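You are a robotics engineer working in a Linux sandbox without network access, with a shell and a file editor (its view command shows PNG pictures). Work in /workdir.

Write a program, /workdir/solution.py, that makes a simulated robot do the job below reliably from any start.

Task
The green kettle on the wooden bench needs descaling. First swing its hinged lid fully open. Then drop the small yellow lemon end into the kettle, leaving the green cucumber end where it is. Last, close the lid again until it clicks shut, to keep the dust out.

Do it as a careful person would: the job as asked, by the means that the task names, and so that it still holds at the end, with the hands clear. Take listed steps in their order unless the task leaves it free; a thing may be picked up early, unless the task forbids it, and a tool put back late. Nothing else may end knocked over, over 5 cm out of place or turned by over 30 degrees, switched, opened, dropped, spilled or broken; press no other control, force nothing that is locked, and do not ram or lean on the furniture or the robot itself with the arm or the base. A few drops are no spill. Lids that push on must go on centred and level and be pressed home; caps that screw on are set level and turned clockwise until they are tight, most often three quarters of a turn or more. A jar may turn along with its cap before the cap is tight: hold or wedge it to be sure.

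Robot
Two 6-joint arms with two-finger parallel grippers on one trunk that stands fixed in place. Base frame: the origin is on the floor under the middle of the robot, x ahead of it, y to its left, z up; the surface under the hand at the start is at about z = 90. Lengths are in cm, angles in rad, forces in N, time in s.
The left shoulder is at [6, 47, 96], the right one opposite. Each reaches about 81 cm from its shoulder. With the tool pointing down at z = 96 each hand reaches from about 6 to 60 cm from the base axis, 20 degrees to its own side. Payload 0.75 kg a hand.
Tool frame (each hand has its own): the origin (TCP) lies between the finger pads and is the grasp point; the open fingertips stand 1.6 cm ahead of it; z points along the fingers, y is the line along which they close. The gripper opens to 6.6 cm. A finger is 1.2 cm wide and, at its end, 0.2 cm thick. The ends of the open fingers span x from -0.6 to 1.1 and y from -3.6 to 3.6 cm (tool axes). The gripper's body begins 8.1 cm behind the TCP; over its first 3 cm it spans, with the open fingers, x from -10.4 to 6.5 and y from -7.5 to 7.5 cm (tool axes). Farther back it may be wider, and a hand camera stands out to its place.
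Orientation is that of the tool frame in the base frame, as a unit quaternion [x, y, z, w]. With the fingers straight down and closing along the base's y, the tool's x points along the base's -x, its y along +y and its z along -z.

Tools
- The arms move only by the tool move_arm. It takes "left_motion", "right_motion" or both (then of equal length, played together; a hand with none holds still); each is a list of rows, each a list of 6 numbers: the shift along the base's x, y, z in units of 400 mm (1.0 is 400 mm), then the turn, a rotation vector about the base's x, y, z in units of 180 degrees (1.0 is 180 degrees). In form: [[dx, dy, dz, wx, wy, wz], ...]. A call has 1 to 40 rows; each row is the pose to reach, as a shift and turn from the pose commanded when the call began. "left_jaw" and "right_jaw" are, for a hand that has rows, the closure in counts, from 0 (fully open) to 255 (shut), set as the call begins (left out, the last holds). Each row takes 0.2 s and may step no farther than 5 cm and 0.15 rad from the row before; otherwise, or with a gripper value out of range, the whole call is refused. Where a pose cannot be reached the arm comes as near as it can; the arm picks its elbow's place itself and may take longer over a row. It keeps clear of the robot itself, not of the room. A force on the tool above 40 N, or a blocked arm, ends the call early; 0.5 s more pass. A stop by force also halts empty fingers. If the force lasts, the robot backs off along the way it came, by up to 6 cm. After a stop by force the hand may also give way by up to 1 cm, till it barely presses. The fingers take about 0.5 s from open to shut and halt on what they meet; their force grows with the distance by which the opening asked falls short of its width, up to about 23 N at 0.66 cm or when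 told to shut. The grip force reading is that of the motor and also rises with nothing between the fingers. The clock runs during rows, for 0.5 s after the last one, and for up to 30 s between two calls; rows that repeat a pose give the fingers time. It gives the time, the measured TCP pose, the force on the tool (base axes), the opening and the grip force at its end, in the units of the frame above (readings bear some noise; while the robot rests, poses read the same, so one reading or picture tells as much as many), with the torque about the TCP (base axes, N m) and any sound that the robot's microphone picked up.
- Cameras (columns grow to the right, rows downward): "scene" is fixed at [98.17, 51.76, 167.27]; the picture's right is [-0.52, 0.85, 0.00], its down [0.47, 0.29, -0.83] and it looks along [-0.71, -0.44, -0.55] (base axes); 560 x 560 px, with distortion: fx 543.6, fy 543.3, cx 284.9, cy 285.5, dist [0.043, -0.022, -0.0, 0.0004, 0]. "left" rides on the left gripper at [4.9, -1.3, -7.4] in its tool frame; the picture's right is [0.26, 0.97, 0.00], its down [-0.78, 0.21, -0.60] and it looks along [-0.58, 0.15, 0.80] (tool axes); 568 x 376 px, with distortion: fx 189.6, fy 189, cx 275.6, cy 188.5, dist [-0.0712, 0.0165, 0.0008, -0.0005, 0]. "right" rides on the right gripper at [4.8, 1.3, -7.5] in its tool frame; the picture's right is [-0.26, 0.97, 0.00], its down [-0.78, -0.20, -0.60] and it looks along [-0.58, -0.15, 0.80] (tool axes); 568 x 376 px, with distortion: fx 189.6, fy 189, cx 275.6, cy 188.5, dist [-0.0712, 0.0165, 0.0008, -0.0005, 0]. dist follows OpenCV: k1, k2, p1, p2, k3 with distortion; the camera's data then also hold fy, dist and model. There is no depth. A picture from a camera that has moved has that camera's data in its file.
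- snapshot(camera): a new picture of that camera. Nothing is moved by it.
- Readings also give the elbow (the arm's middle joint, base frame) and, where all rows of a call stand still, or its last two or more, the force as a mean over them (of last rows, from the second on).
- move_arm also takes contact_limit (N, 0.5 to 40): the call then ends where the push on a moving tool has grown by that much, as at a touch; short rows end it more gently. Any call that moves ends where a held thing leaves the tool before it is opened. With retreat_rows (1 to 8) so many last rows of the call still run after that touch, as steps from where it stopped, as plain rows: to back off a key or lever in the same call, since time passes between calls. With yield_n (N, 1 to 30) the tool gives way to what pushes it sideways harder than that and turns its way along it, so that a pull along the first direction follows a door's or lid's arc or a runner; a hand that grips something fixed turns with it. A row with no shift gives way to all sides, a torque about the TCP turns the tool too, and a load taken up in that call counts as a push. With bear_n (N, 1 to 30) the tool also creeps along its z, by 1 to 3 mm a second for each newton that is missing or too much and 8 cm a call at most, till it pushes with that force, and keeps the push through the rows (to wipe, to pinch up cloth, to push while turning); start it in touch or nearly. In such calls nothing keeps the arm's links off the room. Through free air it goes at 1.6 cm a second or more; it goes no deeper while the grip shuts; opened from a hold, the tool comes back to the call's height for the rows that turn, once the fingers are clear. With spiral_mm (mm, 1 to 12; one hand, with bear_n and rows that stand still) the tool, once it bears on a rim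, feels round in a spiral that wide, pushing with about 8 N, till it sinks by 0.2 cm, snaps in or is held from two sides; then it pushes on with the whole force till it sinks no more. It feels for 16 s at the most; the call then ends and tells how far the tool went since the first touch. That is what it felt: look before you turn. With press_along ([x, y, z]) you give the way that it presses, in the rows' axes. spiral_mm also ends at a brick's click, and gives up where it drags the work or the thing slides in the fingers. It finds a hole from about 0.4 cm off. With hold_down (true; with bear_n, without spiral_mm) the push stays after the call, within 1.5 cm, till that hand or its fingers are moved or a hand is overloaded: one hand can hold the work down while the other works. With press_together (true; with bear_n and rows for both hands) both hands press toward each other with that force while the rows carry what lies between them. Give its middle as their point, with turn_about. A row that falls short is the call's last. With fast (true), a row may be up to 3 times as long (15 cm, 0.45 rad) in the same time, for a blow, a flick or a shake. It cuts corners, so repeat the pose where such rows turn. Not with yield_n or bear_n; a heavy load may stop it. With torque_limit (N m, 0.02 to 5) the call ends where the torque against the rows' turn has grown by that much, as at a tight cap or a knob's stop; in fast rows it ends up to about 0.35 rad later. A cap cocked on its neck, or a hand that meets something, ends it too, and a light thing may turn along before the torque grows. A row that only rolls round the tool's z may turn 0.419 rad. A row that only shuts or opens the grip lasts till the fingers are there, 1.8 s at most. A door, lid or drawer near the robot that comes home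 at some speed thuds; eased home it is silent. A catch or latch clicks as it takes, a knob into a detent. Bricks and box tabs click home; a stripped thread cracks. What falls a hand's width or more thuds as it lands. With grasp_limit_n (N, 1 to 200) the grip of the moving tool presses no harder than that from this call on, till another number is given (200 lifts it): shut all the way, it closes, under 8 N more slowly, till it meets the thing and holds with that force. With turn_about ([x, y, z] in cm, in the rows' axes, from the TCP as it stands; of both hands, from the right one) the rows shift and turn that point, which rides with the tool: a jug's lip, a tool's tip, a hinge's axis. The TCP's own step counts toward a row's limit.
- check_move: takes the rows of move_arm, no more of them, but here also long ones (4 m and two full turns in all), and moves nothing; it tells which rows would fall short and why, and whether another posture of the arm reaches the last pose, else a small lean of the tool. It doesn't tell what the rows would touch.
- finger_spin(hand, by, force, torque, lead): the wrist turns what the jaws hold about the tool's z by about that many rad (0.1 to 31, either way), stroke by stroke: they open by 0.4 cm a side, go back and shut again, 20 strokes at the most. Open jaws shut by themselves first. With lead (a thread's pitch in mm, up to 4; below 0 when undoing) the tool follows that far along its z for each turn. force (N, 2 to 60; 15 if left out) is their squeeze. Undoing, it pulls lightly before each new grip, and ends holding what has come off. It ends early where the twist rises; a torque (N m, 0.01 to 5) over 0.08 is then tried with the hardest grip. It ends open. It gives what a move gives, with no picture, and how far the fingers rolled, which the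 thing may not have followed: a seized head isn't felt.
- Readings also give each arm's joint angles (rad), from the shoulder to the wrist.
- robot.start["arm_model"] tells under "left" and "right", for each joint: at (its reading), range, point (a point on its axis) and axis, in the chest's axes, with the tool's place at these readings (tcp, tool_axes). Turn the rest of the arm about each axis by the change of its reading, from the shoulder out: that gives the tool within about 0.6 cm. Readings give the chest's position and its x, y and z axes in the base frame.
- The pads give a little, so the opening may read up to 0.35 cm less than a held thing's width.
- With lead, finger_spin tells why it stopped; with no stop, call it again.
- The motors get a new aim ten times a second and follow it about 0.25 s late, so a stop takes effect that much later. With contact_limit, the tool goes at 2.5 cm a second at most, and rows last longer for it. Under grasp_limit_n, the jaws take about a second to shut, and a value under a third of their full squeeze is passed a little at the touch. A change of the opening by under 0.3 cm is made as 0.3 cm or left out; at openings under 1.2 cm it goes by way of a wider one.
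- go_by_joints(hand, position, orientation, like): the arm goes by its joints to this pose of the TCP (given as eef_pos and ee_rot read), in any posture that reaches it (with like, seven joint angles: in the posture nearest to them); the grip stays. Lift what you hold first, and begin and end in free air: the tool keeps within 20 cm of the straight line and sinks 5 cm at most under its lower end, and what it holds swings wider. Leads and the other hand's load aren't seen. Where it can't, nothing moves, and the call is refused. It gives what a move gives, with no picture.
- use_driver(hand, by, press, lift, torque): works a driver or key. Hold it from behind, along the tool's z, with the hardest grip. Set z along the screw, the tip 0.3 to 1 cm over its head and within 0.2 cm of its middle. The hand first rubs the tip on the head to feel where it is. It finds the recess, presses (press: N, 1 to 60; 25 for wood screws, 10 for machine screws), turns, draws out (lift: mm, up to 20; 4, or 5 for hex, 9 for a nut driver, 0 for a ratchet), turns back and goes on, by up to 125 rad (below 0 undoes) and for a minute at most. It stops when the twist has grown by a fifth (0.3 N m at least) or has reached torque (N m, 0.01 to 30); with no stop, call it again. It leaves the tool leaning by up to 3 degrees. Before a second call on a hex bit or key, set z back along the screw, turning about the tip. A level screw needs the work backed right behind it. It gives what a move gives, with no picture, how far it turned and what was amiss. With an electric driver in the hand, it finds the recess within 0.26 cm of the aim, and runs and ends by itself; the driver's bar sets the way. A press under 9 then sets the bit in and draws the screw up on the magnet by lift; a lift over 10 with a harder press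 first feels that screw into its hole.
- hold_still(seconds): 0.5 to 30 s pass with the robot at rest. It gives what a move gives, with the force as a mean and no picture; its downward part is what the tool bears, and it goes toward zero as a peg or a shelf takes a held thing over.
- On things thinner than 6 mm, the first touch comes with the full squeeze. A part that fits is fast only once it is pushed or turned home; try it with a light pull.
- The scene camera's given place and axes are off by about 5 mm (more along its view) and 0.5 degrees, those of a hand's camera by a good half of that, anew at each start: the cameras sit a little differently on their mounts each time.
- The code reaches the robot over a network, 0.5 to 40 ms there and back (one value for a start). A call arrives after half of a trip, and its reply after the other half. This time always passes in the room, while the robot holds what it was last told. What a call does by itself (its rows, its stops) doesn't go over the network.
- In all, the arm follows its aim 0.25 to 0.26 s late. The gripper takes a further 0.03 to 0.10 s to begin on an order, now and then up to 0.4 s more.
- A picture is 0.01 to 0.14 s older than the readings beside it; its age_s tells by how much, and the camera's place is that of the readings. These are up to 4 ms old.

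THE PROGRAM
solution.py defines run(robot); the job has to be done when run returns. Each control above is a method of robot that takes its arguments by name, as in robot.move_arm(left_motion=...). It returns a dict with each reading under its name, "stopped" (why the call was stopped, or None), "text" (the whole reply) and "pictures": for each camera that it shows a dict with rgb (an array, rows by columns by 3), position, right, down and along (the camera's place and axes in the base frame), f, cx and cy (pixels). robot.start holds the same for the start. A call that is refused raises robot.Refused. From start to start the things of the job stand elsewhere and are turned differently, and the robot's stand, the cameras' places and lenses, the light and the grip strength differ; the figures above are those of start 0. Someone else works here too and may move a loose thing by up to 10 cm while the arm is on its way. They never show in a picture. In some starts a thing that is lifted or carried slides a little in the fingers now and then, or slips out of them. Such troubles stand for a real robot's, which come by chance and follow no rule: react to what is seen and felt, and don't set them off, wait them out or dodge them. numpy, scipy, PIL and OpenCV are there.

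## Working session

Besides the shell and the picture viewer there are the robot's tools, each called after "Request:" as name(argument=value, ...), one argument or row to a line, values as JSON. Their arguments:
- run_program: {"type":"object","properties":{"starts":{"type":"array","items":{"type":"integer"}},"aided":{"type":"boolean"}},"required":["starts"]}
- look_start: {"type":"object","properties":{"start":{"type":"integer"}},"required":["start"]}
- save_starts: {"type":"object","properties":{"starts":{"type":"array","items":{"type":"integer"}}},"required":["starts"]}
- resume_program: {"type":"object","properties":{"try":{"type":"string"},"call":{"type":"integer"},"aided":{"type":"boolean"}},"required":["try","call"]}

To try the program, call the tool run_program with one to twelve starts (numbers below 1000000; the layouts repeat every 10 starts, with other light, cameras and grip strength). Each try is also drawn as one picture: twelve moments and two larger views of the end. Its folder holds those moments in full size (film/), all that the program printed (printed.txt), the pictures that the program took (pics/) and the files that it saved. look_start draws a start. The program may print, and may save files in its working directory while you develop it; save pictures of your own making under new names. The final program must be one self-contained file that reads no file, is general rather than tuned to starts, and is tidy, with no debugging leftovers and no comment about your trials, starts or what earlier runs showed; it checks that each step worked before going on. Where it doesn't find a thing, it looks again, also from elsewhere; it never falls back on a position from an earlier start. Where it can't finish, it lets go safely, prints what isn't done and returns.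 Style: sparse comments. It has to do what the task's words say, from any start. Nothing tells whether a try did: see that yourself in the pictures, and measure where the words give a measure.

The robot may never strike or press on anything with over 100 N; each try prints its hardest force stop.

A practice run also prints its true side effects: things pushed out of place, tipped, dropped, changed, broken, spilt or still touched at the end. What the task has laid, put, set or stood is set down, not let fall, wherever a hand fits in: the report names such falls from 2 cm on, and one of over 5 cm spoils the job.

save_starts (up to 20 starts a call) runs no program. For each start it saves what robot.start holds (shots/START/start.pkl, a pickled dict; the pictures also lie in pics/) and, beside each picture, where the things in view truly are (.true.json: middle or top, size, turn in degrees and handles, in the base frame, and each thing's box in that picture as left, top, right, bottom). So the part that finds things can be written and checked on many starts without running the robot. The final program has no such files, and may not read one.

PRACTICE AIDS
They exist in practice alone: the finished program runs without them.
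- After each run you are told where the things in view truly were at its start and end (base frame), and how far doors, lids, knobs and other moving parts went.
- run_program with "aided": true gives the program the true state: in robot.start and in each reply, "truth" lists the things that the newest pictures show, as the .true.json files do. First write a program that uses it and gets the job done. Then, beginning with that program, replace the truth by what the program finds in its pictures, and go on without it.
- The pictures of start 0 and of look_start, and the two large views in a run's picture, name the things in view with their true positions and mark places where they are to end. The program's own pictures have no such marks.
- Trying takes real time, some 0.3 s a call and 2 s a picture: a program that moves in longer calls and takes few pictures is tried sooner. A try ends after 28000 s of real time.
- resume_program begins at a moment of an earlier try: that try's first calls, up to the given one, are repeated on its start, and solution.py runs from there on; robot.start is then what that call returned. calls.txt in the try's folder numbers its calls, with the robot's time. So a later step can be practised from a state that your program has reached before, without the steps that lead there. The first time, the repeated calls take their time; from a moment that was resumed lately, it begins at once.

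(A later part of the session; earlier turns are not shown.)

```bash
cd /workdir; cat src/a_geo.py src/b_cam.py src/c_kettle.py
```

```text
"""Open the kettle's lid, drop the lemon end in, and close the lid until it clicks.

Lengths are in cm and poses are 4x4 matrices. The arms' readings are off by several
degrees, so each hand measures what it is about to touch with its own camera.
"""
import contextlib
import itertools

import cv2
import numpy as np
from scipy.spatial.transform import Rotation

BENCH = 90.0
UP = np.array([0.0, 0.0, 1.0])


class Failed(Exception):
    pass


# ---------------------------------------------------------------- geometry

def pose(position=(0, 0, 0), rotation=np.eye(3)):
    T = np.eye(4)
    T[:3, :3], T[:3, 3] = rotation, position
    return T


def turn(vector):
    return Rotation.from_rotvec(vector).as_matrix()


def turn_between(A, B):
    return Rotation.from_matrix(B[:3, :3] @ A[:3, :3].T).as_rotvec()


def apply(T, points):
    return np.asarray(points, float) @ T[:3, :3].T + T[:3, 3]


def shifted(T, by):
    return pose(by) @ T


def twist(d):
    return pose(d[:3], turn(d[3:6]))


def unit(v):
    return v / (np.linalg.norm(v, axis=-1, keepdims=True) + 1e-12)


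def tool(position, heading, pitch, camera_up=False):
    """Tool pose with level jaws; heading and downward pitch of the fingers in degrees."""
    a, p = np.radians([heading, pitch])
    z = np.array([np.cos(p) * np.cos(a), np.cos(p) * np.sin(a), -np.sin(p)])
    y = np.array([-np.sin(a), np.cos(a), 0]) * (-1 if camera_up else 1)
    return pose(position, np.c_[np.cross(y, z), y, z])


# ---------------------------------------------------------------- pictures

# Outlines of the open fingers in the left hand's picture; the right hand's is its mirror image.
FINGERS = [[(0, 112), (60, 126), (128, 133), (216, 123), (221, 130), (218, 142), (178, 225), (135, 312),
            (120, 320), (84, 376), (0, 376)],
           [(330, 162), (337, 154), (348, 166), (440, 205), (470, 212), (545, 240), (568, 270), (568, 376),
            (385, 376), (364, 335), (345, 240)]]
# Points on the inner and upper edges of the open fingers, each with the way off the finger, in the tool's frame.
FINGER_EDGES = np.array([(point, way) for side in (-1, 1) for tip, root, way in
                         [((-0.21, 3.37 * side, 0.8), (-2.09, 3.87 * side, -4.6), (0, -side, 0)),
                          ((1.23, 3.33 * side, 0.8), (1.85, 4.71 * side, -2.3), (1, 0, 0))]
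                         for point in np.linspace(tip, root, 15)])


class View:
    def __init__(self, name, picture, shift=0.0):
        self.name, self.rgb = name, np.asarray(picture["rgb"])
        self.eye = np.array(picture["position"], float) + shift
        axes = np.array([picture["right"], picture["down"], picture["along"]], float).T
        self.pose = pose(self.eye, Rotation.from_matrix(axes).as_matrix())
        self.focal = np.array([picture["f"], picture.get("fy", picture["f"])])
        self.centre = np.array([picture["cx"], picture["cy"]])
        self.dist = np.array(picture.get("dist", np.zeros(5)), float)
        hidden = np.zeros(self.rgb.shape[:2], np.uint8)
        if name != "scene":
            for outline in FINGERS:
                if name == "right":
                    outline = [(551 - u if 0 < u < 568 else 568 - u, v + 3) for u, v in outline]
                cv2.fillPoly(hidden, [np.array(outline, np.int32)], 1)
        self.free = 1 - cv2.dilate(hidden, np.ones((13, 13), np.uint8)).astype(np.float32)

    def project(self, points):
        c = (np.asarray(points, float) - self.eye) @ self.pose[:3, :3]
        depth = np.maximum(c[..., 2], 0.01)
        x, y = np.clip(c[..., 0] / depth, -3, 3), np.clip(c[..., 1] / depth, -3, 3)
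        k1, k2, p1, p2, k3 = self.dist
        r = np.minimum(x * x + y * y, 4)
        g = 1 + r * (k1 + r * (k2 + r * k3))
        bent = [x * g + 2 * p1 * x * y + p2 * (r + 2 * x * x), y * g + p1 * (r + 2 * y * y) + 2 * p2 * x * y]
        return np.stack(bent, -1) * self.focal + self.centre

    def rays(self, pixels):
        flat = (np.asarray(pixels, float).reshape(-1, 1, 2) - self.centre) / self.focal
        flat = cv2.undistortPoints(flat, np.eye(3), self.dist).reshape(-1, 2)
        return unit(np.c_[flat, np.ones(len(flat))]) @ self.pose[:3, :3].T

    def logs(self, blur):
        return np.log(cv2.GaussianBlur(self.rgb.astype(np.float32), (0, 0), blur) + 12)

    def gradients(self, blur):
        r, g, b = np.moveaxis(self.logs(blur), 2, 0)
        channels = np.dstack([(r + g + b) / 3, 2.5 * (g - r), 1.5 * (r - b)])
        return [cv2.Sobel(channels, -1, dx, 1 - dx, scale=1 / 8) * self.free[..., None] for dx in (1, 0)]

    def doubt(self, frame):
        """Covariance of the twist by which this camera's pose error displaces a frame."""
        if self.name == "scene":
            pivot, shift, angle = self.eye, 0.6, 0.01
        else:
            pivot, shift, angle = apply(self.pose, [0, 0, 9]), 1.0, 0.06
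        lever = apply(np.linalg.inv(frame), pivot)
        modes = np.diag([shift] * 3 + [angle] * 3)
        modes[:3, 3:] = angle * np.cross(lever, np.eye(3)).T
        return modes @ modes.T


def sample(image, pixels):
    shape = pixels.shape[:-1]
    uv = pixels.astype(np.float32).reshape(shape[0], -1, 2)
    return cv2.remap(image, uv[..., 0], uv[..., 1], cv2.INTER_LINEAR).reshape(shape + image.shape[2:])


def mount_error(shots):
    """How far a hand's camera is from its stated place, from (view, tool pose) pairs that show the open fingers."""
    shades = [view.logs(0.7)[..., 0] for view, _ in shots]
    error, grid = np.zeros(3), np.array(list(itertools.product(range(-4, 5), repeat=3)))
    for step in (0.28, 0.12, 0.05):
        tries = error + step * grid
        points, off = FINGER_EDGES[:, 0] - tries[:, None], max(0.7 * step, 0.06) * FINGER_EDGES[:, 1]
        score = -0.03 * (tries ** 2).sum(1)
        for shade, (view, T) in zip(shades, shots):
            outside, inside = (sample(shade, view.project(apply(T, side))) for side in (points + off, points - off))
            score += np.tanh(1.5 * (outside - inside)).mean(1)
        error = tries[score.argmax()]
    return error


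# ---------------------------------------------------------------- the kettle

# The kettle's frame: origin under the body's axis, x towards the handle, z up.
HINGE = np.array([6.1, 0, 19.9])
KNOB = np.array([-1.3, 0, 22.15])
RIM_HEIGHT = 19.06
SHUT, AJAR, FULLY_OPEN = 0.0, 2.9, 82.0  # lid angles; at AJAR it rests on its catch
TAPER = 0.1
ANY, DARK, LIGHT, GREEN = range(4)
HANDLE = np.array([(7.2, 17.5), (8.3, 17.65), (9.3, 17.75), (10.45, 17.55), (11.4, 16.9), (12.05, 15.95)]
                  + [(12.3 + 0.049 * i, 14.8 - 0.99 * i) for i in range(9)]
                  + [(12.45, 5.7), (11.8, 4.75), (10.85, 4.1), (9.7, 3.9), (8.6, 3.55)])


def lid_pose(angle):
    return pose(HINGE, turn([0, np.radians(angle), 0])) @ pose(-HINGE)


def wall(z):
    return 7.85 - TAPER * z


def spout(bearing):
    return np.exp(-(np.abs(np.pi - np.abs(bearing)) / 0.29) ** 1.72)


def ring(radius, z, bearing, x=0.0):
    return np.c_[x + radius * np.cos(bearing), radius * np.sin(bearing), z + 0 * bearing]


def in_kettle(points, angle):
    x, y, z = np.moveaxis(points, -1, 0)
    bulge = 2.15 * spout(np.arctan2(y, x)) * np.clip((z - 15.5) / 4, 0, 1) ** 2
    inside = (z > 0) & (z < RIM_HEIGHT + 0.15) & (np.hypot(x, y) < wall(z) + bulge - 0.06)
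    x, y, z = np.moveaxis(apply(np.linalg.inv(lid_pose(angle)), points), -1, 0)
    r = np.hypot(x, y)
    inside |= (r < 5.82) & (x > -4.24) & (z > 19.18) & (z < 20.43 - 0.7 * (r / 5.5) ** 2)
    return inside | (np.hypot(x - KNOB[0], y) < 1) & (np.abs(z - KNOB[2]) < 0.3)


def kettle_edges(eye, angle):
    """Edges seen from eye: points, outward normals, kinds of contrast, and which belong to the lid."""
    parts = []

    def add(points, thickness, outward, kind, lid=False, backed=None):
        outward = np.asarray(outward, float)
        if lid:
            points, outward = apply(lid_pose(angle), points), outward @ lid_pose(angle)[:3, :3].T
        normal = unit(np.cross(np.gradient(points, axis=0), points - eye))
        normal *= np.sign((normal * outward).sum(1, keepdims=True) + 1e-12)
        points = points + thickness * normal
        sight = unit(eye - points)[:, None] * np.arange(0.5, 22, 0.35)[None, :, None]
        near = (points + 0.1 * normal)[:, None]
        seen = ~in_kettle(near + sight, angle).any(1)
        if backed is not None:
            seen &= in_kettle(near - sight, angle).any(1) == backed
        parts.append((points[seen], normal[seen], np.full(seen.sum(), kind), np.full(seen.sum(), lid)))

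    shut = angle < 30
    facing = np.arctan2(eye[1], eye[0])
    half = np.arccos(np.clip(wall(eye[2]) / np.hypot(*eye[:2]), -0.9, 0.9))
    fan = np.linspace(-1, 1, 30)
    b = facing + 0.85 * half * fan
    add(ring(7.75, 1.03, b), 0, ring(1, -0.3, b), LIGHT)
    b = facing + 0.8 * min(half, 1.4) * fan
    add(ring(7.88, 0, b), 0, ring(1, -0.3, b), DARK)
    z = np.linspace(2.5, 16.5, 15)
    for b in (facing - half + 0 * z, facing + half + 0 * z):
        add(ring(wall(z), z, b), 0, ring(1, 0, b), ANY)
    b = (facing + 1.25 * fan + np.pi) % (2 * np.pi) - np.pi
    add(ring(5.98 + 2.16 * spout(b), 18.78 + 0.23 * spout(b), b), 0, ring(-0.3, 1, b), GREEN, backed=True)
    b = np.arange(-0.75, 0.76, 0.0875) if shut else np.arange(-2.7, 2.71, 0.0875)
    b = (b + 2 * np.pi) % (2 * np.pi) - np.pi
    add(ring(5.77 + 2.15 * spout(b), RIM_HEIGHT + 0.23 * spout(b), b), 0.12, ring(1, 0, b), ANY, backed=False)
    b = np.linspace(-2.35, 2.35, 56)
    add(ring(5.61, 19.48, b, 0.07), 0.29, ring(1, 0, b), ANY, lid=True, backed=False)
    y = np.linspace(-2.8, 2.8, 12)
    add(np.c_[0 * y - 4.14, y, 0 * y + 19.6], 0.2, [-1, 0, 0], LIGHT if angle < 10 else ANY, lid=True)
    b = np.linspace(0, 2 * np.pi, 18, endpoint=False)
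    add(ring(0.85, KNOB[2], b, KNOB[0]), 0.3, ring(1, 0, b), ANY, lid=True)
    handle = np.insert(HANDLE, 1, 0, axis=1)
    across = np.cross(np.gradient(handle, axis=0), handle - eye)
    add(handle, 1.03, across, DARK)
    add(handle, 1.03, -across, DARK)
    return [np.concatenate(column) for column in zip(*parts)]


def outline(view, K, angle):
    points, normals, kinds, on_lid = kettle_edges(apply(np.linalg.inv(K), view.eye), angle)
    pixels = view.project(apply(K, points))
    across = unit(view.project(apply(K, points + 0.05 * normals)) - pixels)
    return points, pixels, across, kinds, on_lid


def contrast(gradients, pixels, across, kinds):
    g = sample(gradients[0], pixels) * across[:, None, :1] + sample(gradients[1], pixels) * across[:, None, 1:]
    by_kind = [np.linalg.norm(g, axis=-1), g[..., 0], -g[..., 0], -g[..., 1]]
    return np.maximum(np.choose(kinds[:, None], by_kind), 0)


def nearest_edges(gradients, pixels, across, kinds, width):
    steps = np.arange(-2.5 * width - 1, 2.5 * width + 1.01, 0.25)
    e = contrast(gradients, pixels[:, None] + steps[None, :, None] * across[:, None], across, kinds)
    peak = (e >= np.roll(e, -1, 1)) & (e > np.roll(e, 1, 1))
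    score = peak * e / (e + 0.06) * np.exp(-0.5 * (steps / width) ** 2)
    return steps[score.argmax(1)], score.max(1)


def pixel_slopes(view, K, d, points):
    base = view.project(apply(K @ twist(d), points))
    return np.stack([view.project(apply(K @ twist(d + 1e-4 * e), points)) - base for e in np.eye(6)], -1) / 1e-4


def rough_fits(view, K, angle, stiffness, span):
    """Twists of K that put the outline on edges, found by sliding, scaling and rolling it in the picture."""
    gradients = view.gradients(1.5)
    points, pixels, across, kinds, _ = outline(view, K, angle)
    grid = np.arange(-span, span + 1, 2)
    slides = np.stack(np.meshgrid(grid, grid), -1).reshape(-1, 2)
    middle, tries = np.median(pixels, axis=0), []
    for scale in (0.9, 0.95, 1, 1.05, 1.1):
        for roll in (-0.1, -0.05, 0, 0.05, 0.1):
            placed = scale * (pixels - middle) @ turn([0, 0, roll])[:2, :2] + middle
            e = contrast(gradients, placed[:, None] + slides, across, kinds)
            score = (e / (e + 0.05)).mean(0)
            tries.append((score.max(), placed + slides[score.argmax()]))
    twists = []
    for _, placed in sorted(tries, key=lambda t: -t[0])[:3]:
        d = np.zeros(6)
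        for _ in range(4):
            J = pixel_slopes(view, K, d, points).reshape(-1, 6)
            miss = (placed - view.project(apply(K @ twist(d), points))).ravel()
            d = d + np.linalg.solve(0.002 * J.T @ J + stiffness, 0.002 * J.T @ miss - stiffness @ d)
        twists.append(d)
    return twists


def fit_kettle(view, K, angle, doubt, span=0):
    """Best pose near K for the edges in the picture, and how well they match (0 to 1)."""
    stiffness, gradients = np.linalg.inv(doubt), view.gradients(0.8)
    best = (K, 0.0)
    for d in [np.zeros(6)] + (rough_fits(view, K, angle, stiffness, span) if span else []):
        for width in (4, 4, 3, 3, 2, 2, 2, 1.5):
            points, pixels, across, kinds, _ = outline(view, K @ twist(d), angle)
            offset, score = nearest_edges(gradients, pixels, across, kinds, width)
            J = (pixel_slopes(view, K, d, points) * across[..., None]).sum(1)
            step = np.zeros(6)
            for _ in range(4):
                weight = (score / max(1, width / 2)) ** 2 / (1 + ((offset - J @ step) / (width / 2)) ** 2)
                step = np.linalg.solve(J.T @ (J * weight[:, None]) + stiffness,
                                       J.T @ (weight * offset) - stiffness @ d)
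            d = d + step
        in_view = sample(view.free, pixels[None])[0].sum()
        match = score.sum() / max(in_view, 0.6 * len(score), 60)
        if match > best[1]:
            best = (K @ twist(d), match)
    return best


def search_kettle(view, angle):
    """Kettle pose from a picture alone: green patches of its size propose places, the edges decide."""
    r, g, b = np.moveaxis(view.logs(1.2), 2, 0)
    green = ((g - r > 0.03) & (g - b > 0.08) & (g - b < 0.75)).astype(np.float32) * view.free
    dark = (np.maximum(np.maximum(r, g), b) < np.log(110)).astype(np.float32) * view.free * (1 - green)
    places = np.array([(x, y, BENCH) for x in range(24, 76) for y in range(-50, 51)], float)
    facing = np.arctan2(*(view.eye - places).T[1::-1])

    def share(mask, spots):
        points = [places + ring(radius, z, facing + bearing) for radius, z, bearing in spots]
        return sample(mask, view.project(np.stack(points, 1))).mean(1)

    score = (share(green, [(wall(z), z, b) for z in (3, 7, 11, 15, 17) for b in (-1, -0.5, 0, 0.5, 1)])
             + 0.5 * share(dark, [(radius, 20, b) for radius in (2, 4) for b in range(6)])
             - 0.5 * share(green, [(wall(z) + 2, z, b) for z in (3, 9, 15) for b in (-1.5, 1.5)]))
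    gradients = view.gradients(1.5)
    grid = np.arange(-8, 9, 2)
    slides = np.stack(np.meshgrid(grid, grid), -1).reshape(-1, 2)
    guesses = []
    for _ in range(3):
        place = places[score.argmax()]
        if score.max() < 0.45:
            break
        score[np.linalg.norm(places - place, axis=1) < 6] = 0
        for yaw in range(0, 360, 15):
            K = pose(place, turn(np.radians(yaw) * UP))
            _, pixels, across, kinds, _ = outline(view, K, angle)
            e = contrast(gradients, pixels[:, None] + slides, across, kinds)
            guesses.append(((e / (e + 0.05)).mean(0).max(), K))
    on_bench = np.diag([3, 3, 0, 0, 0, 0.2]) ** 2
    span = 10 if view.name == "scene" else 20
    fits = [fit_kettle(view, K, angle, view.doubt(K) + on_bench, span)
            for _, K in sorted(guesses, key=lambda guess: -guess[0])[:4]]
    return max(fits, key=lambda fit: fit[1], default=(None, 0.0))


def lid_angle(view, K):
    """The angle of a nearly shut lid."""
    gradients = view.gradients(0.8)

    def support(angle):
        _, pixels, across, kinds, on_lid = outline(view, K, angle)
        score = nearest_edges(gradients, pixels, across, kinds, 1.5)[1][on_lid]
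        return score.sum() / max(sample(view.free, pixels[None])[0][on_lid].sum(), 25)

    return max(np.arange(-2, 8, 0.5), key=support)


def standing(K, eye):
    """K stood upright on the bench without changing where it appears from eye."""
    foot = eye + (K[:3, 3] - eye) * (BENCH - eye[2]) / (K[2, 3] - eye[2])
    return pose(foot, turn(UP * np.arctan2(K[1, 0], K[0, 0])))
```

```bash
cd /workdir; cat src/d_lemon.py src/e_arm.py
```

```text
# ---------------------------------------------------------------- the lemon and cucumber ends

FAN = ring(1, 0, np.linspace(0, 2 * np.pi, 32, endpoint=False))
END_SHAPE = np.vstack([radius * FAN + z * UP for radius, z in ((1.36, 0), (1.12, 1.28), (0.47, 1.6))])


def patch(pixels):
    m = cv2.moments(cv2.convexHull(np.float32(pixels)))
    area = max(m["m00"], 1e-6)
    return np.array([m["m10"], m["m01"]]) / area, area


def rim_of(view, middle, radius):
    """Points round a coloured patch where its tint falls off fastest."""
    tint = cv2.GaussianBlur(view.rgb @ np.float32([-1, 2, -1]), (0, 0), 0.6)
    steps = np.arange(0.5 * radius, 1.5 * radius + 1, 0.2)
    profile = sample(tint, middle + steps[None, :, None] * FAN[:, None, :2])
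    fall = (profile[:, :-4] - profile[:, 4:]) * np.exp(-5 * (steps[2:-2] / radius - 1) ** 2)
    reach = steps[2:-2][fall.argmax(1)]
    reach = np.median([np.roll(reach, shift) for shift in (-1, 0, 1)], axis=0)
    return middle + reach[:, None] * FAN[:, :2]


def range_end(view, middle, area):
    """Where an end piece stands that has this middle and area in the picture."""
    sight = view.rays(middle)[0]
    place = view.eye + sight * view.focal[0] * 2.5 / np.sqrt(area) - 0.8 * UP
    for _ in range(4):
        drawn_middle, drawn_area = patch(view.project(place + END_SHAPE))
        away = np.linalg.norm(place + 0.8 * UP - view.eye)
        place += away * (sight * np.sqrt(drawn_area / area) - view.rays(drawn_middle)[0])
    return place


def find_ends(view, K, yellow):
    """Yellow or green end pieces on the bench, the most vivid first; reflections in the kettle don't count."""
    r, g, b = np.moveaxis(view.logs(0.6), 2, 0)
    tint = 2 * g - b - r
    mask = (r - g > -0.12) & (tint > 0.65) if yellow else (r - g < -0.14) & (g - b > 0.4)
    _, labels, stats, _ = cv2.connectedComponentsWithStats(mask.astype(np.uint8), connectivity=4)
    found = []
    for label in np.flatnonzero(stats[1:, cv2.CC_STAT_AREA] >= 25) + 1:
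        v, u = np.nonzero(labels == label)
        middle, area = patch(np.c_[u, v])
        radius, vividness = np.sqrt(len(u) / np.pi), np.median(tint[v, u])
        if len(u) < 0.8 * area or max(np.ptp(u), np.ptp(v)) > 2.2 * min(np.ptp(u), np.ptp(v)):
            continue
        around = np.percentile(sample(tint, (middle + 1.8 * radius * FAN[:, :2])[None]), 70)
        if vividness < max(0.88, 2 * around) or np.percentile((r - g)[v, u], 25) > 0.24:
            continue
        place = range_end(view, *patch(rim_of(view, middle, radius)))
        stretch = (BENCH - view.eye[2]) / min(place[2] - view.eye[2], -1e-6)
        if not 0.7 < stretch < 1.25:
            continue
        if yellow and np.linalg.norm(place - view.eye) < 25:
            stretch = (1 + stretch) / 2
        place = view.eye + (place - view.eye) * stretch
        x, y, z = apply(np.linalg.inv(K), np.linspace(place, view.eye, 100)).T
        hidden = (np.hypot(x, y) < wall(z) - 1.2) & (z < RIM_HEIGHT)
        if 15 < place[0] < 66 and abs(place[1]) < 60 and not hidden.any():
            found.append((vividness, place))
    return [place for _, place in sorted(found, key=lambda end: -end[0])]


def yellow_at(view, point):
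    """The share of lemon colour close round a point."""
    r, g, b = np.moveaxis(view.logs(0.6), 2, 0)
    yellow = np.float32((r - g > -0.12) & (2 * g - b - r > 0.65))
    spots = np.concatenate([radius * FAN for radius in (0.3, 0.6, 0.9)]) @ view.pose[:3, :3].T
    return sample(yellow, view.project(point + spots)[None]).mean()


def disc_on_floor(view, K):
    """How clearly a lemon-sized disc, darker or yellower than what lies round it, shows on the kettle's floor."""
    grid = np.arange(-6, 6.1, 0.2)
    spots = np.array([(x, y, 2.5) for x in grid for y in grid if np.hypot(x, y) < 6])
    eye = apply(np.linalg.inv(K), view.eye)
    at_rim = spots + (eye - spots) * (RIM_HEIGHT - 2.5) / (eye[2] - 2.5)
    spots = spots[np.hypot(*at_rim[:, :2].T) < 5.2]
    if not len(spots):
        return 0.0
    blue = view.logs(0.7) @ np.float32([-1, -1, 3])
    inner, outer = (sample(blue, view.project(apply(K, spots[:, None] + radius * FAN))) for radius in (0.9, 1.7))
    return np.percentile(outer - inner, 20, axis=1).max()


# ---------------------------------------------------------------- the arms

# Joint angles near each posture. FLIPPED has the camera on top and leaves room to roll with the lid.
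PLAIN = (0.5, 0, 0, 1.5, 0, 1.2, 0)
SIDEWAYS = (0.5, 0.3, 0, 1.3, 1.5, 1.0, 1.55)
FLIPPED = (0.5, 0.3, 0, 1.3, -1.5, -1.0, -1.7)
JOINT_STIFFNESS = 100.0 * np.array([165, 235, np.inf, 350, 55, 75, 50])
# How far each joint's aim has to lead it while it turns backwards and forwards.
JOINT_LEAD = 0.001 * np.array([[-2, -32, 0, -15, -5, -8, -6], [3, -3, 0, 3, 5, 6, 6]])
JOINT_LIMIT = 2.99
STRAIGHT_ELBOW = 0.3
WRIST = np.array([0, 0, -20.0])
WIDE = 6.6


def between(A, B, step, turn_step):
    shift, w = B[:3, 3] - A[:3, 3], turn_between(A, B)
    count = int(max(np.linalg.norm(shift) / step, np.linalg.norm(w) / turn_step)) + 1
    return [pose(A[:3, 3] + shift * i / count, turn(w * i / count) @ A[:3, :3]) for i in range(1, count + 1)]


def back(T, by):
    return T @ pose([0, 0, -by])


def distance(A, B):
    return np.linalg.norm(A[:3, 3] - B[:3, 3])


class Rig:
    """The robot, its latest readings and what it has heard."""

    def __init__(self, robot):
        self.robot, self.readings, self.heard = robot, dict(robot.start), []
        self.arms = [Arm(self, name) for name in ("left", "right")]

    def call(self, control, **arguments):
        reply = getattr(self.robot, control)(**arguments)
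        self.readings.update(reply)
        self.heard += [line for line in reply["text"].splitlines() if line.startswith("heard")]
        if reply.get("stopped"):
            for arm in self.arms:
                arm.aim, arm.adrift = arm.pose, True
        return reply

    def look(self, camera):
        return View(camera, self.call("snapshot", camera=camera)["pictures"][camera])


class Arm:
    def __init__(self, rig, name):
        self.rig, self.name, self.side = rig, name, 1 if name == "left" else -1
        model = rig.readings["arm_model"][name]
        self.links = list(zip(*(np.array(model[key], float) for key in ("at", "axis", "point"))))
        self.tip = pose(model["tcp"], Rotation.from_matrix(np.array(model["tool_axes"]).T).as_matrix())
        self.chest = pose(rig.readings["chest position"], np.array(rig.readings["chest axes"]).T)
        self.shoulder = apply(self.chest, model["point"][1])
        self.aim, self.adrift, self.posture, self.lead = self.pose, False, PLAIN, JOINT_LEAD.copy()

    def reading(self, key):
        return np.array(self.rig.readings[f"{self.name}_{key}"], float)

    @property
    def pose(self):
        return pose(self.reading("eef_pos"), Rotation.from_quat(self.reading("ee_rot")).as_matrix())

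    @property
    def opening(self):
        return float(self.reading("opening"))

    def look(self):
        return self.rig.look(self.name)

    def is_at(self, T, within):
        return distance(self.pose, T) < within and np.linalg.norm(turn_between(self.pose, T)) < 0.25

    def stretch(self, T):
        return np.linalg.norm(apply(T, WRIST) - self.shoulder)

    def bearing(self, point):
        return np.degrees(np.arctan2(point[1] - self.shoulder[1], point[0] - self.shoulder[0]))

    def forward(self, joints):
        """Tool pose and Jacobian (shift rows, then turn rows) at these joint angles."""
        T, axes, points = self.chest, [], []
        for angle, (at, axis, point) in zip(joints, self.links):
            axes.append(T[:3, :3] @ axis)
            points.append(apply(T, point))
            T = T @ pose(point, turn(axis * (angle - at))) @ pose(-point)
        T = T @ self.tip
        return T, np.vstack([np.cross(axes, T[:3, 3] - np.array(points)).T, np.array(axes).T])

    def inverse(self, goal, near=None):
        joints = self.reading("joint angles") if near is None else np.array(near, float)
        weight = np.array([1, 1, 1, 20, 20, 20])
        for _ in range(40):
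            T, J = self.forward(joints)
            J = J * weight[:, None]
            miss = weight * np.r_[goal[:3, 3] - T[:3, 3], turn_between(T, goal)]
            step = J.T @ np.linalg.solve(J @ J.T + np.eye(6), miss)
            joints = joints + step * min(1, 0.3 / (np.abs(step).max() + 1e-9))
            joints[3] = max(joints[3], STRAIGHT_ELBOW)
            if np.abs(step).max() < 1e-4:
                break
        return joints

    def send(self, aims, pause=2, opening=None, **options):
        """Play these aims; returns why the robot stopped early, or None."""
        rows = [self.aim]
        for aim in aims:
            rows += between(rows[-1], aim, 4.5, 0.14)
        rows = rows[1:] + rows[-1:] * pause
        if opening is not None:
            options[f"{self.name}_jaw"] = int(np.clip(255 * (1 - opening / WIDE), 0, 255))
        for first in range(0, len(rows), 40):
            part = rows[first:first + 40]
            motion = [np.r_[(T[:3, 3] - self.aim[:3, 3]) / 40, turn_between(self.aim, T) / np.pi].tolist()
                      for T in part]
            self.aim = part[-1]
            stopped = self.rig.call("move_arm", **{f"{self.name}_motion": motion}, **options)["stopped"]
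            if stopped:
                return stopped
        return None

    def move(self, *goals, step=3.0, free=True, **options):
        """Go through the goals on straight lines, leading each joint by its friction lag."""
        joints = self.inverse(self.pose)
        lead = np.clip(self.inverse(self.aim) - joints, *self.lead)
        path, aims, run = [self.pose], [], np.zeros(7)
        for goal in goals:
            path += between(path[-1], goal, step, 0.04 * step)
        for T in path[1:]:
            change = self.inverse(T, joints) - joints
            joints = joints + change
            run = np.where(run * change > 0, run + change, change)
            lead = np.where(run > 0.002, self.lead[1], np.where(run < -0.002, self.lead[0], lead))
            aims.append(self.forward(np.clip(joints + lead, -JOINT_LIMIT, JOINT_LIMIT))[0])
        stopped = self.send(aims, **options)
        if free and not stopped:
            self.learn(run)
        return stopped

    def learn(self, run):
        """Update the leads from a move through free air; after a stop, the robot's own aim is unknown and set anew."""
        lag = self.inverse(self.aim) - self.inverse(self.pose)
        if self.adrift or np.abs(lag - np.clip(lag, *JOINT_LEAD)).max() > 0.035:
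            dbg('resync', self.adrift, 1000 * lag)
            with contextlib.suppress(self.rig.robot.Refused):
                self.go_by_joints(self.inverse(self.pose))
            return
        for lead, usual, turned in zip(self.lead, JOINT_LEAD, (run < -0.03, run > 0.03)):
            lead[turned] += 0.5 * (np.clip(lag, usual - 0.015, usual + 0.015) - lead)[turned]
        self.lead.sort(axis=0)

    def travel(self, *goals, within=1.0, **options):
        """Move through free air, going on after a stop and correcting what is left over."""
        corrections = 0
        for _ in range(8):
            if self.move(*goals, **options):
                options["step"] = 0.8
                while len(goals) > 1 and distance(self.pose, goals[1]) < distance(*goals[:2]) + 0.5:
                    goals = goals[1:]
                continue
            goals, corrections = goals[-1:], corrections + 1
            if self.is_at(goals[0], within) or corrections == 3:
                break
        if not self.is_at(goals[-1], within + 2):
            raise Failed(f"the {self.name} hand did not get to its place")

    def push(self, T, force):
        """Aim so that the soft joints push with this force while the tool is held at T."""
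        joints = self.inverse(T)
        strain = self.forward(joints)[1][:3].T @ force / JOINT_STIFFNESS
        aim = self.forward(joints + strain)[0]
        return self.send(between(self.aim, aim, 1.5, 0.05), pause=1)

    def jaws(self, opening, **options):
        return self.send([], pause=5, opening=opening, **options)

    def go_by_joints(self, joints):
        T = self.forward(joints)[0]
        if not self.rig.call("go_by_joints", hand=self.name, position=T[:3, 3].tolist(), like=joints.tolist(),
                             orientation=Rotation.from_matrix(T[:3, :3]).as_quat().tolist())["stopped"]:
            self.aim, self.adrift = T, False

    def change_posture(self, goal, posture):
        """Go to goal in joint space; the wrist is flipped with the arm turned away from the middle."""
        start, end = self.reading("joint angles"), self.inverse(goal, posture)
        way = [start, end]
        if start[5] * end[5] < 0:
            way[1:1] = [np.r_[min(joints[0], 0.1), joints[1:]] for joints in way]
        for a, b in zip(way, way[1:]):
            for joints in np.linspace(a, b, int(np.ceil(np.abs(b - a).max() / 1.1)) + 1)[1:]:
                self.go_by_joints(joints)
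        self.posture = posture
```

```bash
cd /workdir; cat src/f_job.py; cat src/z_debug.py src/y_fault.py
```

```text
# ---------------------------------------------------------------- where the hands go

# Points on the gripper (fingers, rail, camera, and the housing opposite the camera), in the tool's frame.
GRIPPER = np.array([(x, side * y, z) for side in (-1, 1) for x, y, z in
                    [(0, 2.9, 1.6), (1.4, 4.2, -1.5), (-1.4, 4.2, -1.5), (2.7, 5.8, -5.5), (-2.7, 5.8, -5.5)]
                    + [(x, y, z) for z in (-8.1, -11) for x, y in
                       [(2.5, 7.5), (-2.5, 7.5), (2.5, 4), (-2.5, 4), (6.5, 3), (-6.5, 2.2), (-10.4, 2.2)]]])
# Balls (x, y, z, radius) that cover the kettle with its open lid, spout, switch and handle.
KETTLE_BALLS = np.array([(0, 0, z, wall(z)) for z in range(1, 16, 2)]
                        + [(*p, 1.2) for p in ring(4.9, 18.3, np.arange(0, 6.28, 0.4))]
                        + [(-6.3, 0, 18, 1.8), (5.5, -9.5, 2, 3)]
                        + [(5.3, y, z, 1.8) for y in (-4, -2, 0, 2, 4) for z in (21.5, 24, 26.5, 29)]
                        + [(x, 0, z, 1.2) for x, z in HANDLE])
EASY_STRETCH = 58.2
FIRM_PITCH = 9
HOLDING_FORCE = 25
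LEMON_GRIP, SLIDING_GRIP, FULL_GRIP = 6, 10, 200


def gap(T, balls):
    return (np.linalg.norm(apply(T, GRIPPER)[:, None] - balls[:, :3], axis=2) - balls[:, 3]).min()


def beside(arm, position, pitch, heading=76):
    """A camera-up pose in the kettle's frame, pointing in from the arm's own side."""
    return tool(position, -heading * arm.side, pitch, camera_up=True)


def lookout(arm, away=18):
    return back(beside(arm, [-1.5, 0, 25], 18), away)


def knob_grip(arm, pitch):
    """The knob lies 1 cm into the jaws, and the wedge-shaped fingers just touch the lid's edge."""
    return back(beside(arm, KNOB + UP * (0.55 - 0.1 * pitch), pitch, 101), -1)


def lid_fork(arm, angle, out=0.0):
    """The jaws lie either side of the lid's edge; the hand rolls less than the lid, to spare the wrist."""
    position = apply(lid_pose(angle), [-2.3, arm.side * (4 + out), 19.5])
    roll = np.interp(angle, [26, FULLY_OPEN], [-57, -8])
    return pose(position, turn([0, np.radians(roll), 0])) @ beside(arm, [0, 0, 0], 0, 90)


def fingertips_at(point, heading, pitch):
    return back(tool(point, heading, pitch), 1.6)


def lemon_grasp(arm, lemon, K, cucumbers):
    """The way to take the lemon end that keeps the gripper clear of the kettle and the cucumber end."""
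    def grasp(swing, pitch):
        return fingertips_at(lemon + 0.45 * UP, arm.bearing(lemon) + swing, pitch)

    def merit(choice):
        T = grasp(*choice)
        way = [back(T, away) for away in (0, 3, 7, 14)] + [shifted(T, 4 * UP)]
        room = 2 * min(3, *(gap(np.linalg.inv(K) @ P, KETTLE_BALLS) for P in way))
        room += sum(min(2, *(gap(P, np.array([[*(c + 0.6 * UP), 1.5]])) for P in way)) for c in cucumbers)
        return room - 0.02 * abs(choice[0]) - 0.02 * abs(choice[1] - 65) - max(0, arm.stretch(T) - 57)

    return grasp(*max(itertools.product(range(-60, 61, 10), (50, 55, 60, 65, 72)), key=merit))


def drop_pose(arm, K):
    point = apply(K, [-1.8, 0.7 * arm.side, RIM_HEIGHT + 2])
    poses = [fingertips_at(point, arm.bearing(point), pitch) for pitch in (45, 40, 35, 30, 25, 20)]
    return next((T for T in poses if arm.stretch(T) < 56), poses[-1])


def short_of(T, away, rise):
    return shifted(T, rise * UP - away * unit(T[:3, 2] * [1, 1, 0]))


def holds_knob(arm):
    return 1.2 < arm.opening < 2.5


def holds_lemon(arm):
    return 1.2 < arm.opening < 3.5


# ---------------------------------------------------------------- the job

class Job:
    def __init__(self, robot):
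        self.rig = Rig(robot)
        self.arms = self.rig.arms
        self.kettle = {}  # its pose as each camera has it
        self.lid = SHUT
        self.view = None
        self.lemon, self.cucumbers = None, []
        self.carried = None  # the arm that holds the lemon end, and where it took it

    def other(self, arm):
        return self.arms[arm is self.arms[0]]

    def lid_hand(self):
        """The arm that reaches the open lid best; one whose wrist is set for it already is preferred."""
        return min(self.arms, key=lambda arm: arm.stretch(
            self.kettle[arm.name] @ lid_pose(FULLY_OPEN) @ knob_grip(arm, 5)) - 0.3 * (arm.posture == FLIPPED))

    def withdraw(self, arm):
        """Back the hand off if it is near the kettle or the bench."""
        if arm.pose[2, 3] < BENCH + 15:
            arm.travel(shifted(back(arm.pose, 6), 10 * UP), within=2)
        away = np.linalg.norm((arm.pose - self.kettle[arm.name])[:2, 3]) if self.kettle else np.inf
        if away < 15:
            arm.travel(short_of(arm.pose, 20 - away, 3), within=2)

    def let_go(self):
        with contextlib.suppress(Failed, self.rig.robot.Refused):
            self.put_lemon_back()
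        for arm in self.arms:
            with contextlib.suppress(Failed, self.rig.robot.Refused):
                if arm.opening < 0.5:
                    arm.move(shifted(arm.pose, 3 * UP), step=1.5)
                else:
                    arm.jaws(WIDE)
                self.withdraw(arm)

    # ---- looking

    def survey(self):
        """Pictures of the bench from more and more places."""
        for camera in ("scene", "left", "right"):
            yield self.rig.look(camera)
        for heading in (40, 15, 60):
            for arm in self.arms:
                self.withdraw(arm)
                reach = 32 * turn(-arm.side * np.radians(heading) * UP)[:, 0]
                arm.change_posture(tool([*(arm.shoulder + reach)[:2], BENCH + 32], -arm.side * heading, 70), PLAIN)
                yield arm.look()
            yield self.rig.look("scene")

    def views_round_kettle(self):
        yield self.rig.look("scene")
        for arm in self.arms:
            self.approach(arm, lookout(arm))
            yield self.view

    def lid_states(self):
        return self.lid, AJAR if self.lid == FULLY_OPEN else FULLY_OPEN

    def find_kettle(self, views):
        for view in views:
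            (K, match), lid = max(((search_kettle(view, lid), lid) for lid in self.lid_states()),
                                  key=lambda fit: fit[0][1])
            dbg('search', view.name, lid, match)
            if match > 0.5:
                self.kettle, self.lid = dict.fromkeys(("scene", "left", "right"), standing(K, view.eye)), lid
                return
        raise Failed("the kettle was not found")

    def sight_kettle(self, arm, near):
        """Measure the kettle with this hand's camera; returns how far its top is from where it was expected."""
        view, expected = arm.look(), self.kettle[arm.name]
        fits = [(*fit_kettle(view, expected, lid, view.doubt(expected), 16 if near else 36), lid)
                for lid in ([self.lid] if near else self.lid_states())]
        K, match, lid = max(fits, key=lambda fit: fit[1])
        shift = np.linalg.norm(apply(K - expected, RIM_HEIGHT * UP))
        dbg('see', arm.name, lid, apply(K, 19 * UP), np.degrees(Rotation.from_matrix(K[:3, :3]).as_rotvec()), 'off', apply(K - expected, 19 * UP), f'{match:.2f}/{min(f[1] for f in fits):.2f}')
        keep(view, K, lid)
        if match < (0.4 if near else 0.5) or shift > (3 if near else 6):
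            self.find_kettle(itertools.chain([view], self.survey()))
            return np.inf
        self.kettle[arm.name], self.lid, self.view = K, lid, view
        return shift

    def approach(self, arm, *stations, posture=None, near=False):
        """Step through poses in the kettle's frame, measuring the kettle anew at each; start over if it moved."""
        posture = posture or (FLIPPED if arm.posture == FLIPPED else SIDEWAYS)
        for _ in range(4):
            for i, station in enumerate(stations):
                goal = self.kettle[arm.name] @ station
                if arm.posture != posture:
                    self.withdraw(arm)
                    arm.change_posture(goal, posture)
                if arm.opening < WIDE - 0.3 or not arm.is_at(goal, 2):
                    arm.travel(goal, opening=WIDE, within=1.5)
                if self.sight_kettle(arm, near or i > 0) == np.inf:
                    break
            else:
                return self.kettle[arm.name]
        raise Failed("the kettle could not be measured")

    def lid_is_open(self, arm):
        self.approach(arm, lookout(arm))
        return self.lid == FULLY_OPEN

    def find_lemon(self, views):
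        for view in views:
            lemons = find_ends(view, self.kettle[view.name], yellow=True)
            if lemons:
                self.lemon = lemons[0]
                self.cucumbers = find_ends(view, self.kettle[view.name], yellow=False) or self.cucumbers
                return True
        return False

    # ---- opening the lid

    def hold_kettle(self, arm):
        """Bear down on the spout, for the catch is stronger than the kettle is heavy; returns the hand's pose."""
        rest = self.approach(arm, lookout(arm), lookout(arm, 5)) @ beside(arm, [-6.5, 0, 20], 20)
        arm.travel(shifted(rest, 3.5 * UP), opening=0, grasp_limit_n=FULL_GRIP, within=0.6)
        arm.move(rest, step=1.5, free=False)
        arm.push(rest, -HOLDING_FORCE * UP)
        dbg('holder', apply(np.linalg.inv(self.kettle[arm.name]), arm.pose[:3, 3]))
        return rest

    def take_knob(self, arm):
        before, aim = self.kettle[arm.name], knob_grip(arm, 5)
        K = self.approach(arm, shifted(back(aim, 12), 6 * UP), shifted(back(aim, 3.5), 3.5 * UP),
                          posture=FLIPPED, near=True)
        if np.linalg.norm(apply(K - before, KNOB)) > 2.5:
            return False
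        grip = K @ knob_grip(arm, FIRM_PITCH)
        arm.travel(shifted(grip, 2.2 * UP), opening=3.8, within=0.4, step=2)
        arm.move(shifted(grip, -0.6 * UP), step=1, free=False)
        arm.jaws(0, grasp_limit_n=FULL_GRIP)
        dbg('knob', apply(np.linalg.inv(grip), arm.pose[:3, 3]), arm.opening)
        return holds_knob(arm)

    def swing_open(self, hand, holder, rest):
        K, held = self.kettle[hand.name], hand.pose
        grip = np.linalg.inv(K) @ held

        def angle():
            now, shut = apply(np.linalg.inv(K), hand.pose[:3, 3]) - HINGE, grip[:3, 3] - HINGE
            return np.degrees(np.arctan2(now[2], -now[0]) - np.arctan2(shut[2], -shut[0]))

        def bear_down():
            if holder.adrift:  # a stop of either arm also ends the other's push
                holder.push(rest, -HOLDING_FORCE * UP)
                holder.adrift = False

        def swing(end, step=1.2, **options):
            bear_down()
            way = [K @ lid_pose(a) @ grip for a in np.linspace(angle(), end, int(abs(end - angle()) / 6) + 2)[1:]]
            return hand.move(*way, step=step, free=False, **options)

        for force in range(10, 38, 2):
            bear_down()
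            hand.push(held, force * K[:3, 2])
            dbg('pull', force, round(angle(), 1), hand.opening)
            if angle() > 2.5 and holds_knob(hand):
                swing(14)
            if angle() > 9 or not holds_knob(hand):
                break
        else:
            hand.move(held, step=1, free=False)
            return

        # With the catch open, a lighter grip lets the hand tilt flatter, which shortens its reach to the open lid.
        grips = [grip @ np.linalg.inv(knob_grip(hand, FIRM_PITCH)) @ knob_grip(hand, pitch)
                 for pitch in range(FIRM_PITCH, 1, -1)]
        grip = next((G for G in grips if hand.stretch(K @ lid_pose(FULLY_OPEN) @ G) < EASY_STRETCH), grips[-1])
        dbg('ease to', FIRM_PITCH - [G is grip for G in grips].index(True))
        if grip is not grips[0] and holds_knob(hand):
            swing(19, step=0.5, opening=0, grasp_limit_n=SLIDING_GRIP)
        for end in (40, 65, FULLY_OPEN - 3, FULLY_OPEN, FULLY_OPEN + 3, FULLY_OPEN + 6, FULLY_OPEN + 9):
            before, opening = angle(), hand.opening
            if not holds_knob(hand):
                break
            stopped = swing(end, step=1.2 if end < 70 else 0.7, opening=0, grasp_limit_n=FULL_GRIP)
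            dbg('swing', end, round(angle(), 1), hand.stretch(hand.pose), hand.opening)
            truth()
            stalled = stopped or angle() - before < 1.6 or hand.opening < opening - 0.04
            if end > FULLY_OPEN and angle() > FULLY_OPEN - 4 and stalled:
                break

    def release_knob(self, arm):
        arm.jaws(WIDE)
        clear = arm.pose @ pose([0.6, 0, -2.5])
        arm.travel(clear, back(clear, 9), step=1, within=2)

    def open_lid(self):
        for _ in range(4):
            hand = self.lid_hand()
            self.approach(hand, lookout(hand), posture=FLIPPED)
            if self.lid_is_open(self.other(hand)):
                return
            if self.lid_hand() is not hand:
                hand = self.lid_hand()
                self.approach(hand, lookout(hand), posture=FLIPPED)
            holder = self.other(hand)
            rest = self.hold_kettle(holder)
            if holder.is_at(rest, 1.5):
                if self.take_knob(hand) and holder.is_at(rest, 1.5):
                    self.swing_open(hand, holder, rest)
                self.release_knob(hand)
            holder.move(shifted(holder.pose, 3.5 * UP), step=1.5, free=False)
            self.withdraw(holder)
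            if self.lid_is_open(hand):
                return
        raise Failed("the lid would not stay open")

    # ---- the lemon end

    def round_kettle(self, arm, goal):
        K = np.linalg.inv(self.kettle[arm.name])
        if min(gap(K @ T, KETTLE_BALLS) for T in between(arm.pose, goal, 2, 0.1)) > 1.5:
            return [goal]
        return [shifted(T, 10 * unit((arm.shoulder - T[:3, 3]) * [1, 1, 0])) for T in (arm.pose, goal)] + [goal]

    def line_up(self, arm):
        """Close in on the lemon end, looking anew at each step; returns the grasp, or None if the end has gone."""
        grasp = lemon_grasp(arm, self.lemon, self.kettle[arm.name], self.cucumbers)
        for away in (15, 8, 3.5):
            arm.travel(*self.round_kettle(arm, back(grasp, away)), opening=WIDE)
            before = self.lemon
            seen = self.find_lemon([arm.look()])
            dbg('lemon', away, seen, self.lemon, self.cucumbers)
            if not seen or np.linalg.norm(self.lemon - before) > (5 if away == 15 else 2):
                return None
            if away == 15:
                grasp = lemon_grasp(arm, self.lemon, self.kettle[arm.name], self.cucumbers)
            else:
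                grasp = shifted(grasp, self.lemon - before)
        return grasp

    def take_lemon(self, arm):
        grasp = self.line_up(arm)
        if grasp is None:
            return False
        arm.travel(back(grasp, 2.2), opening=5.4, within=0.4, step=1.5)
        arm.move(grasp, step=1, free=False)
        arm.jaws(0, grasp_limit_n=LEMON_GRIP)
        dbg('grasp', apply(np.linalg.inv(grasp), arm.pose[:3, 3]), arm.opening)
        if holds_lemon(arm):
            self.carried = arm, grasp
            arm.move(shifted(grasp, 4 * UP), step=1.5, free=False)
            view = arm.look()
            dbg('in hand', yellow_at(view, apply(arm.pose, [0, 0, 1])))
            if holds_lemon(arm) and yellow_at(view, apply(arm.pose, [0, 0, 1])) > 0.15:
                return True
            self.put_lemon_back()
        arm.jaws(5.4)
        return False

    def put_lemon_back(self):
        if self.carried and holds_lemon(self.carried[0]):
            arm, grasp = self.carried
            arm.travel(*self.round_kettle(arm, shifted(grasp, 4 * UP)), shifted(grasp, 0.2 * UP), step=2)
            arm.jaws(5.4)
        self.carried = None

    def drop_lemon(self, arm, watcher):
        """Carry the lemon end to the kettle and let go; True if it left the hand over the opening."""
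        K = self.kettle[arm.name]
        drop = drop_pose(arm, K)

        def carry(*way):
            for _ in range(4):
                if holds_lemon(arm) and not arm.is_at(way[-1], 1) and not arm.move(*way, step=2):
                    way = way[-1:]

        carry(*self.round_kettle(arm, short_of(drop, 9, 1.5)))
        if holds_lemon(arm) and (self.sight_kettle(watcher, near=False) > 1.5 or self.lid != FULLY_OPEN):
            self.put_lemon_back()
            return False
        carry(shifted(drop, 1.5 * UP))
        carry(drop)
        truth()
        over_opening = np.linalg.norm(apply(np.linalg.inv(K) @ arm.pose, [0, 0, 1])[:2]) < 3.5
        if not over_opening:
            self.put_lemon_back()
        arm.jaws(4.4)
        self.carried = None
        if arm.pose[2, 3] > BENCH + RIM_HEIGHT:
            arm.move(shifted(arm.pose, 2.5 * UP), step=2)
        return over_opening

    def lemon_inside(self, arm):
        K = self.approach(arm, lookout(arm))
        if self.lid != FULLY_OPEN:
            return False
        over = K @ beside(arm, [-1.8, -4 * arm.side, 29.5], 25)
        arm.travel(back(over, 10), over, within=1.5)
        view = arm.look()
        dbg('inside', disc_on_floor(view, K))
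        keep(view, K, FULLY_OPEN)
        arm.travel(back(over, 10), K @ lookout(arm), within=2)
        return disc_on_floor(view, K) > 0.08

    def put_lemon_in(self):
        for _ in range(10):
            if not self.find_lemon(self.survey()):
                raise Failed("the lemon end was not found")
            arm = min(self.arms, key=lambda a: np.linalg.norm(a.shoulder - self.lemon))
            watcher = self.other(arm)
            if not self.lid_is_open(watcher):
                self.open_lid()
                continue
            K = self.kettle[arm.name]
            self.approach(arm, np.linalg.inv(K) @ short_of(drop_pose(arm, K), 14, 3), posture=PLAIN)
            over_opening = self.take_lemon(arm) and self.drop_lemon(arm, watcher)
            self.withdraw(arm)
            if not over_opening and self.find_lemon([self.rig.look("scene"), arm.look()]):
                continue
            # Part of the kettle's floor lies in shadow, so what left the hand over it may be there unseen.
            if self.lemon_inside(self.lid_hand()) or over_opening and not self.find_lemon(self.views_round_kettle()):
                return
        raise Failed("the lemon end did not get into the kettle")

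    # ---- closing the lid

    def lower_lid(self, arm):
        K = self.approach(arm, lookout(arm), lid_fork(arm, FULLY_OPEN, out=8))
        arm.travel(K @ lid_fork(arm, FULLY_OPEN - 2), step=1.5, within=0.6)
        arm.jaws(3.2)
        truth()
        arm.move(*[K @ lid_fork(arm, angle) for angle in np.linspace(74, 26, 9)], step=1.2, free=False)
        truth()
        arm.move(K @ lid_fork(arm, 23, out=2), step=0.5, free=False)
        truth()
        arm.move(K @ lid_fork(arm, 22, out=4), step=0.5, free=False)
        truth()
        arm.travel(K @ lid_fork(arm, 30, out=10), within=2)
        self.lid = AJAR

    def press_lid(self, arm):
        rest = self.approach(arm, lookout(arm), lookout(arm, 5)) @ beside(arm, KNOB + 1.1 * UP, 20)
        dbg('ajar angle', lid_angle(self.view, self.kettle[arm.name]))
        arm.jaws(0, grasp_limit_n=FULL_GRIP)
        arm.travel(shifted(rest, 2.5 * UP), within=0.5)
        arm.move(rest, step=1, free=False)
        for force in range(4, 37, 4):
            clicked = self.clicked()
            if arm.push(rest, -force * UP) or clicked:
                break
        dbg('press', force)
        truth()
        arm.move(shifted(rest, 3 * UP), step=1.5, free=False)
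        self.lid = SHUT

    def clicked(self):
        return any("click" in line for line in self.rig.heard)

    def close_lid(self):
        self.rig.heard.clear()
        arm = self.lid_hand()
        for _ in range(4):
            if self.lid_is_open(arm):
                self.lower_lid(arm)
            if self.lid_is_open(arm):
                continue
            self.press_lid(arm)
            K = self.approach(arm, lookout(arm, 6), near=True)
            angle = lid_angle(self.view, K)
            dbg('final angle', angle)
            self.withdraw(arm)
            if self.clicked() and angle < AJAR - 0.5:
                return
        raise Failed("the lid did not click shut")


def run(robot):
    job = Job(robot)
    steps = [("open the lid", job.open_lid), ("put the lemon end in", job.put_lemon_in),
             ("close the lid", job.close_lid)]
    try:
        job.find_kettle(job.survey())
        while steps:
            steps[0][1]()
            steps.pop(0)
    except (Failed, robot.Refused) as problem:
        job.let_go()
        print(f"Not done: {', '.join(name for name, _ in steps)} ({problem})")


# ======== debug layer ========
import pickle as _pk, re as _re
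np.set_printoptions(precision=2, suppress=True, linewidth=200)
_run = run
_kept = []
_R = None
VERBOSE = True
_out = []
def say(*a): _out.append(' '.join(str(x) for x in a))
def dbg(*a): say('  *', *a)
def keep(v, K, angle): _kept.append((_R.n, v.name, K, angle))
def _show(T):
    out = []
    for t in T or []:
        if t['name'] == 'kettle lid': out.append(f"lid {t.get('now')}")
        if t['name'] in ('kettle', 'lemon end'): out.append(f"{t['name'][:3]} {t['centre']} {t.get('yaw')}")
    return '; '.join(out)
def truth():
    if _R.aided: _R.snapshot(camera='scene')
class _Spy:
    def __init__(s, r): s.r = r; s.start = r.start; s.n = 0; s.aided = 'truth' in r.start; s.log = []
    def __getattr__(s, k):
        f = getattr(s.r, k)
        if k == 'Refused': return f
        def g(**a):
            s.n += 1
            r = f(**a)
            s.log.append((s.n, k, a, {x: y for x, y in r.items() if x != 'pictures'}))
            extra = [l for l in r['text'].split('\n') if l and not l.startswith(('left', 'right', 'chest', 't:', 'taken', 'stopped', 'truth', 'stops so'))]
            if k == 'snapshot':
                say(f"#{s.n} snap {a['camera']}", _show(r.get('truth')), *[l for l in extra if 'heard' in l])
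            elif k != 'check_move':
                h = a.get('hand') or ('left' if 'left_motion' in a else 'right')
                if VERBOSE or r['stopped'] or extra:
                    say(f"#{s.n} {k[:4]} {h[0]}", np.array(r[h + '_eef_pos']), 'F', np.array(r[h + '_force']).round(0), 'op', r[h + '_opening'], r['stopped'] or '', extra or '')
            return r
        return g
def run(robot):
    global _R
    _R = _Spy(robot)
    try:
        _run(_R)
    finally:
        _pk.dump((_kept, _R.log), open('kept.pkl', 'wb'))
        open('trace.txt', 'w').write('\n'.join(_out) + '\n')


# ======== dev only: injected faults ========
import random as _rnd
_armed = [None]
_plan = {}
_dbg0 = dbg
def dbg(*a):
    _dbg0(*a)
    if a[0] == 'in hand' and 'slip' in _plan: _armed[0] = _plan.pop('slip')
    if a[0] == 'swing' and a[1] == 40 and 'knob' in _plan: _armed[0] = _plan.pop('knob')
_get0 = _Spy.__getattr__
def _get(s, k):
    g = _get0(s, k)
    if k != 'move_arm': return g
    def h(**a):
        if _armed[0] is None: return g(**a)
        if _armed[0] > 1:
            _armed[0] -= 1; return g(**a)
        f, _armed[0] = _armed[0], None
        n = 'left' if 'left_motion' in a else 'right'
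        rows = a[n + '_motion']; a[n + '_motion'] = rows[:max(1, int(f * (len(rows) - 2)))]
        g(**a)
        g(**{n + '_motion': [[0] * 6] * 3, n + '_jaw': 60})
        r = dict(g(**{n + '_motion': [[0] * 6] * 6, n + '_jaw': 255}))
        _dbg0('INJECTED slip', round(f, 2))
        r['stopped'] = 'the held thing left the tool'
        return r
    return h
_Spy.__getattr__ = _get
_run1 = run
def run(robot):
    R = _rnd.Random(str(robot.start['pictures']['scene']['position']))
    _plan['slip'] = R.choice([0.3, 0.5, 0.7, 1.0, 1.0, 1.3, 1.5])
    if R.random() < 0.5: _plan['knob'] = R.uniform(0.3, 1)
    _dbg0('plan', _plan)
    _run1(robot)
```

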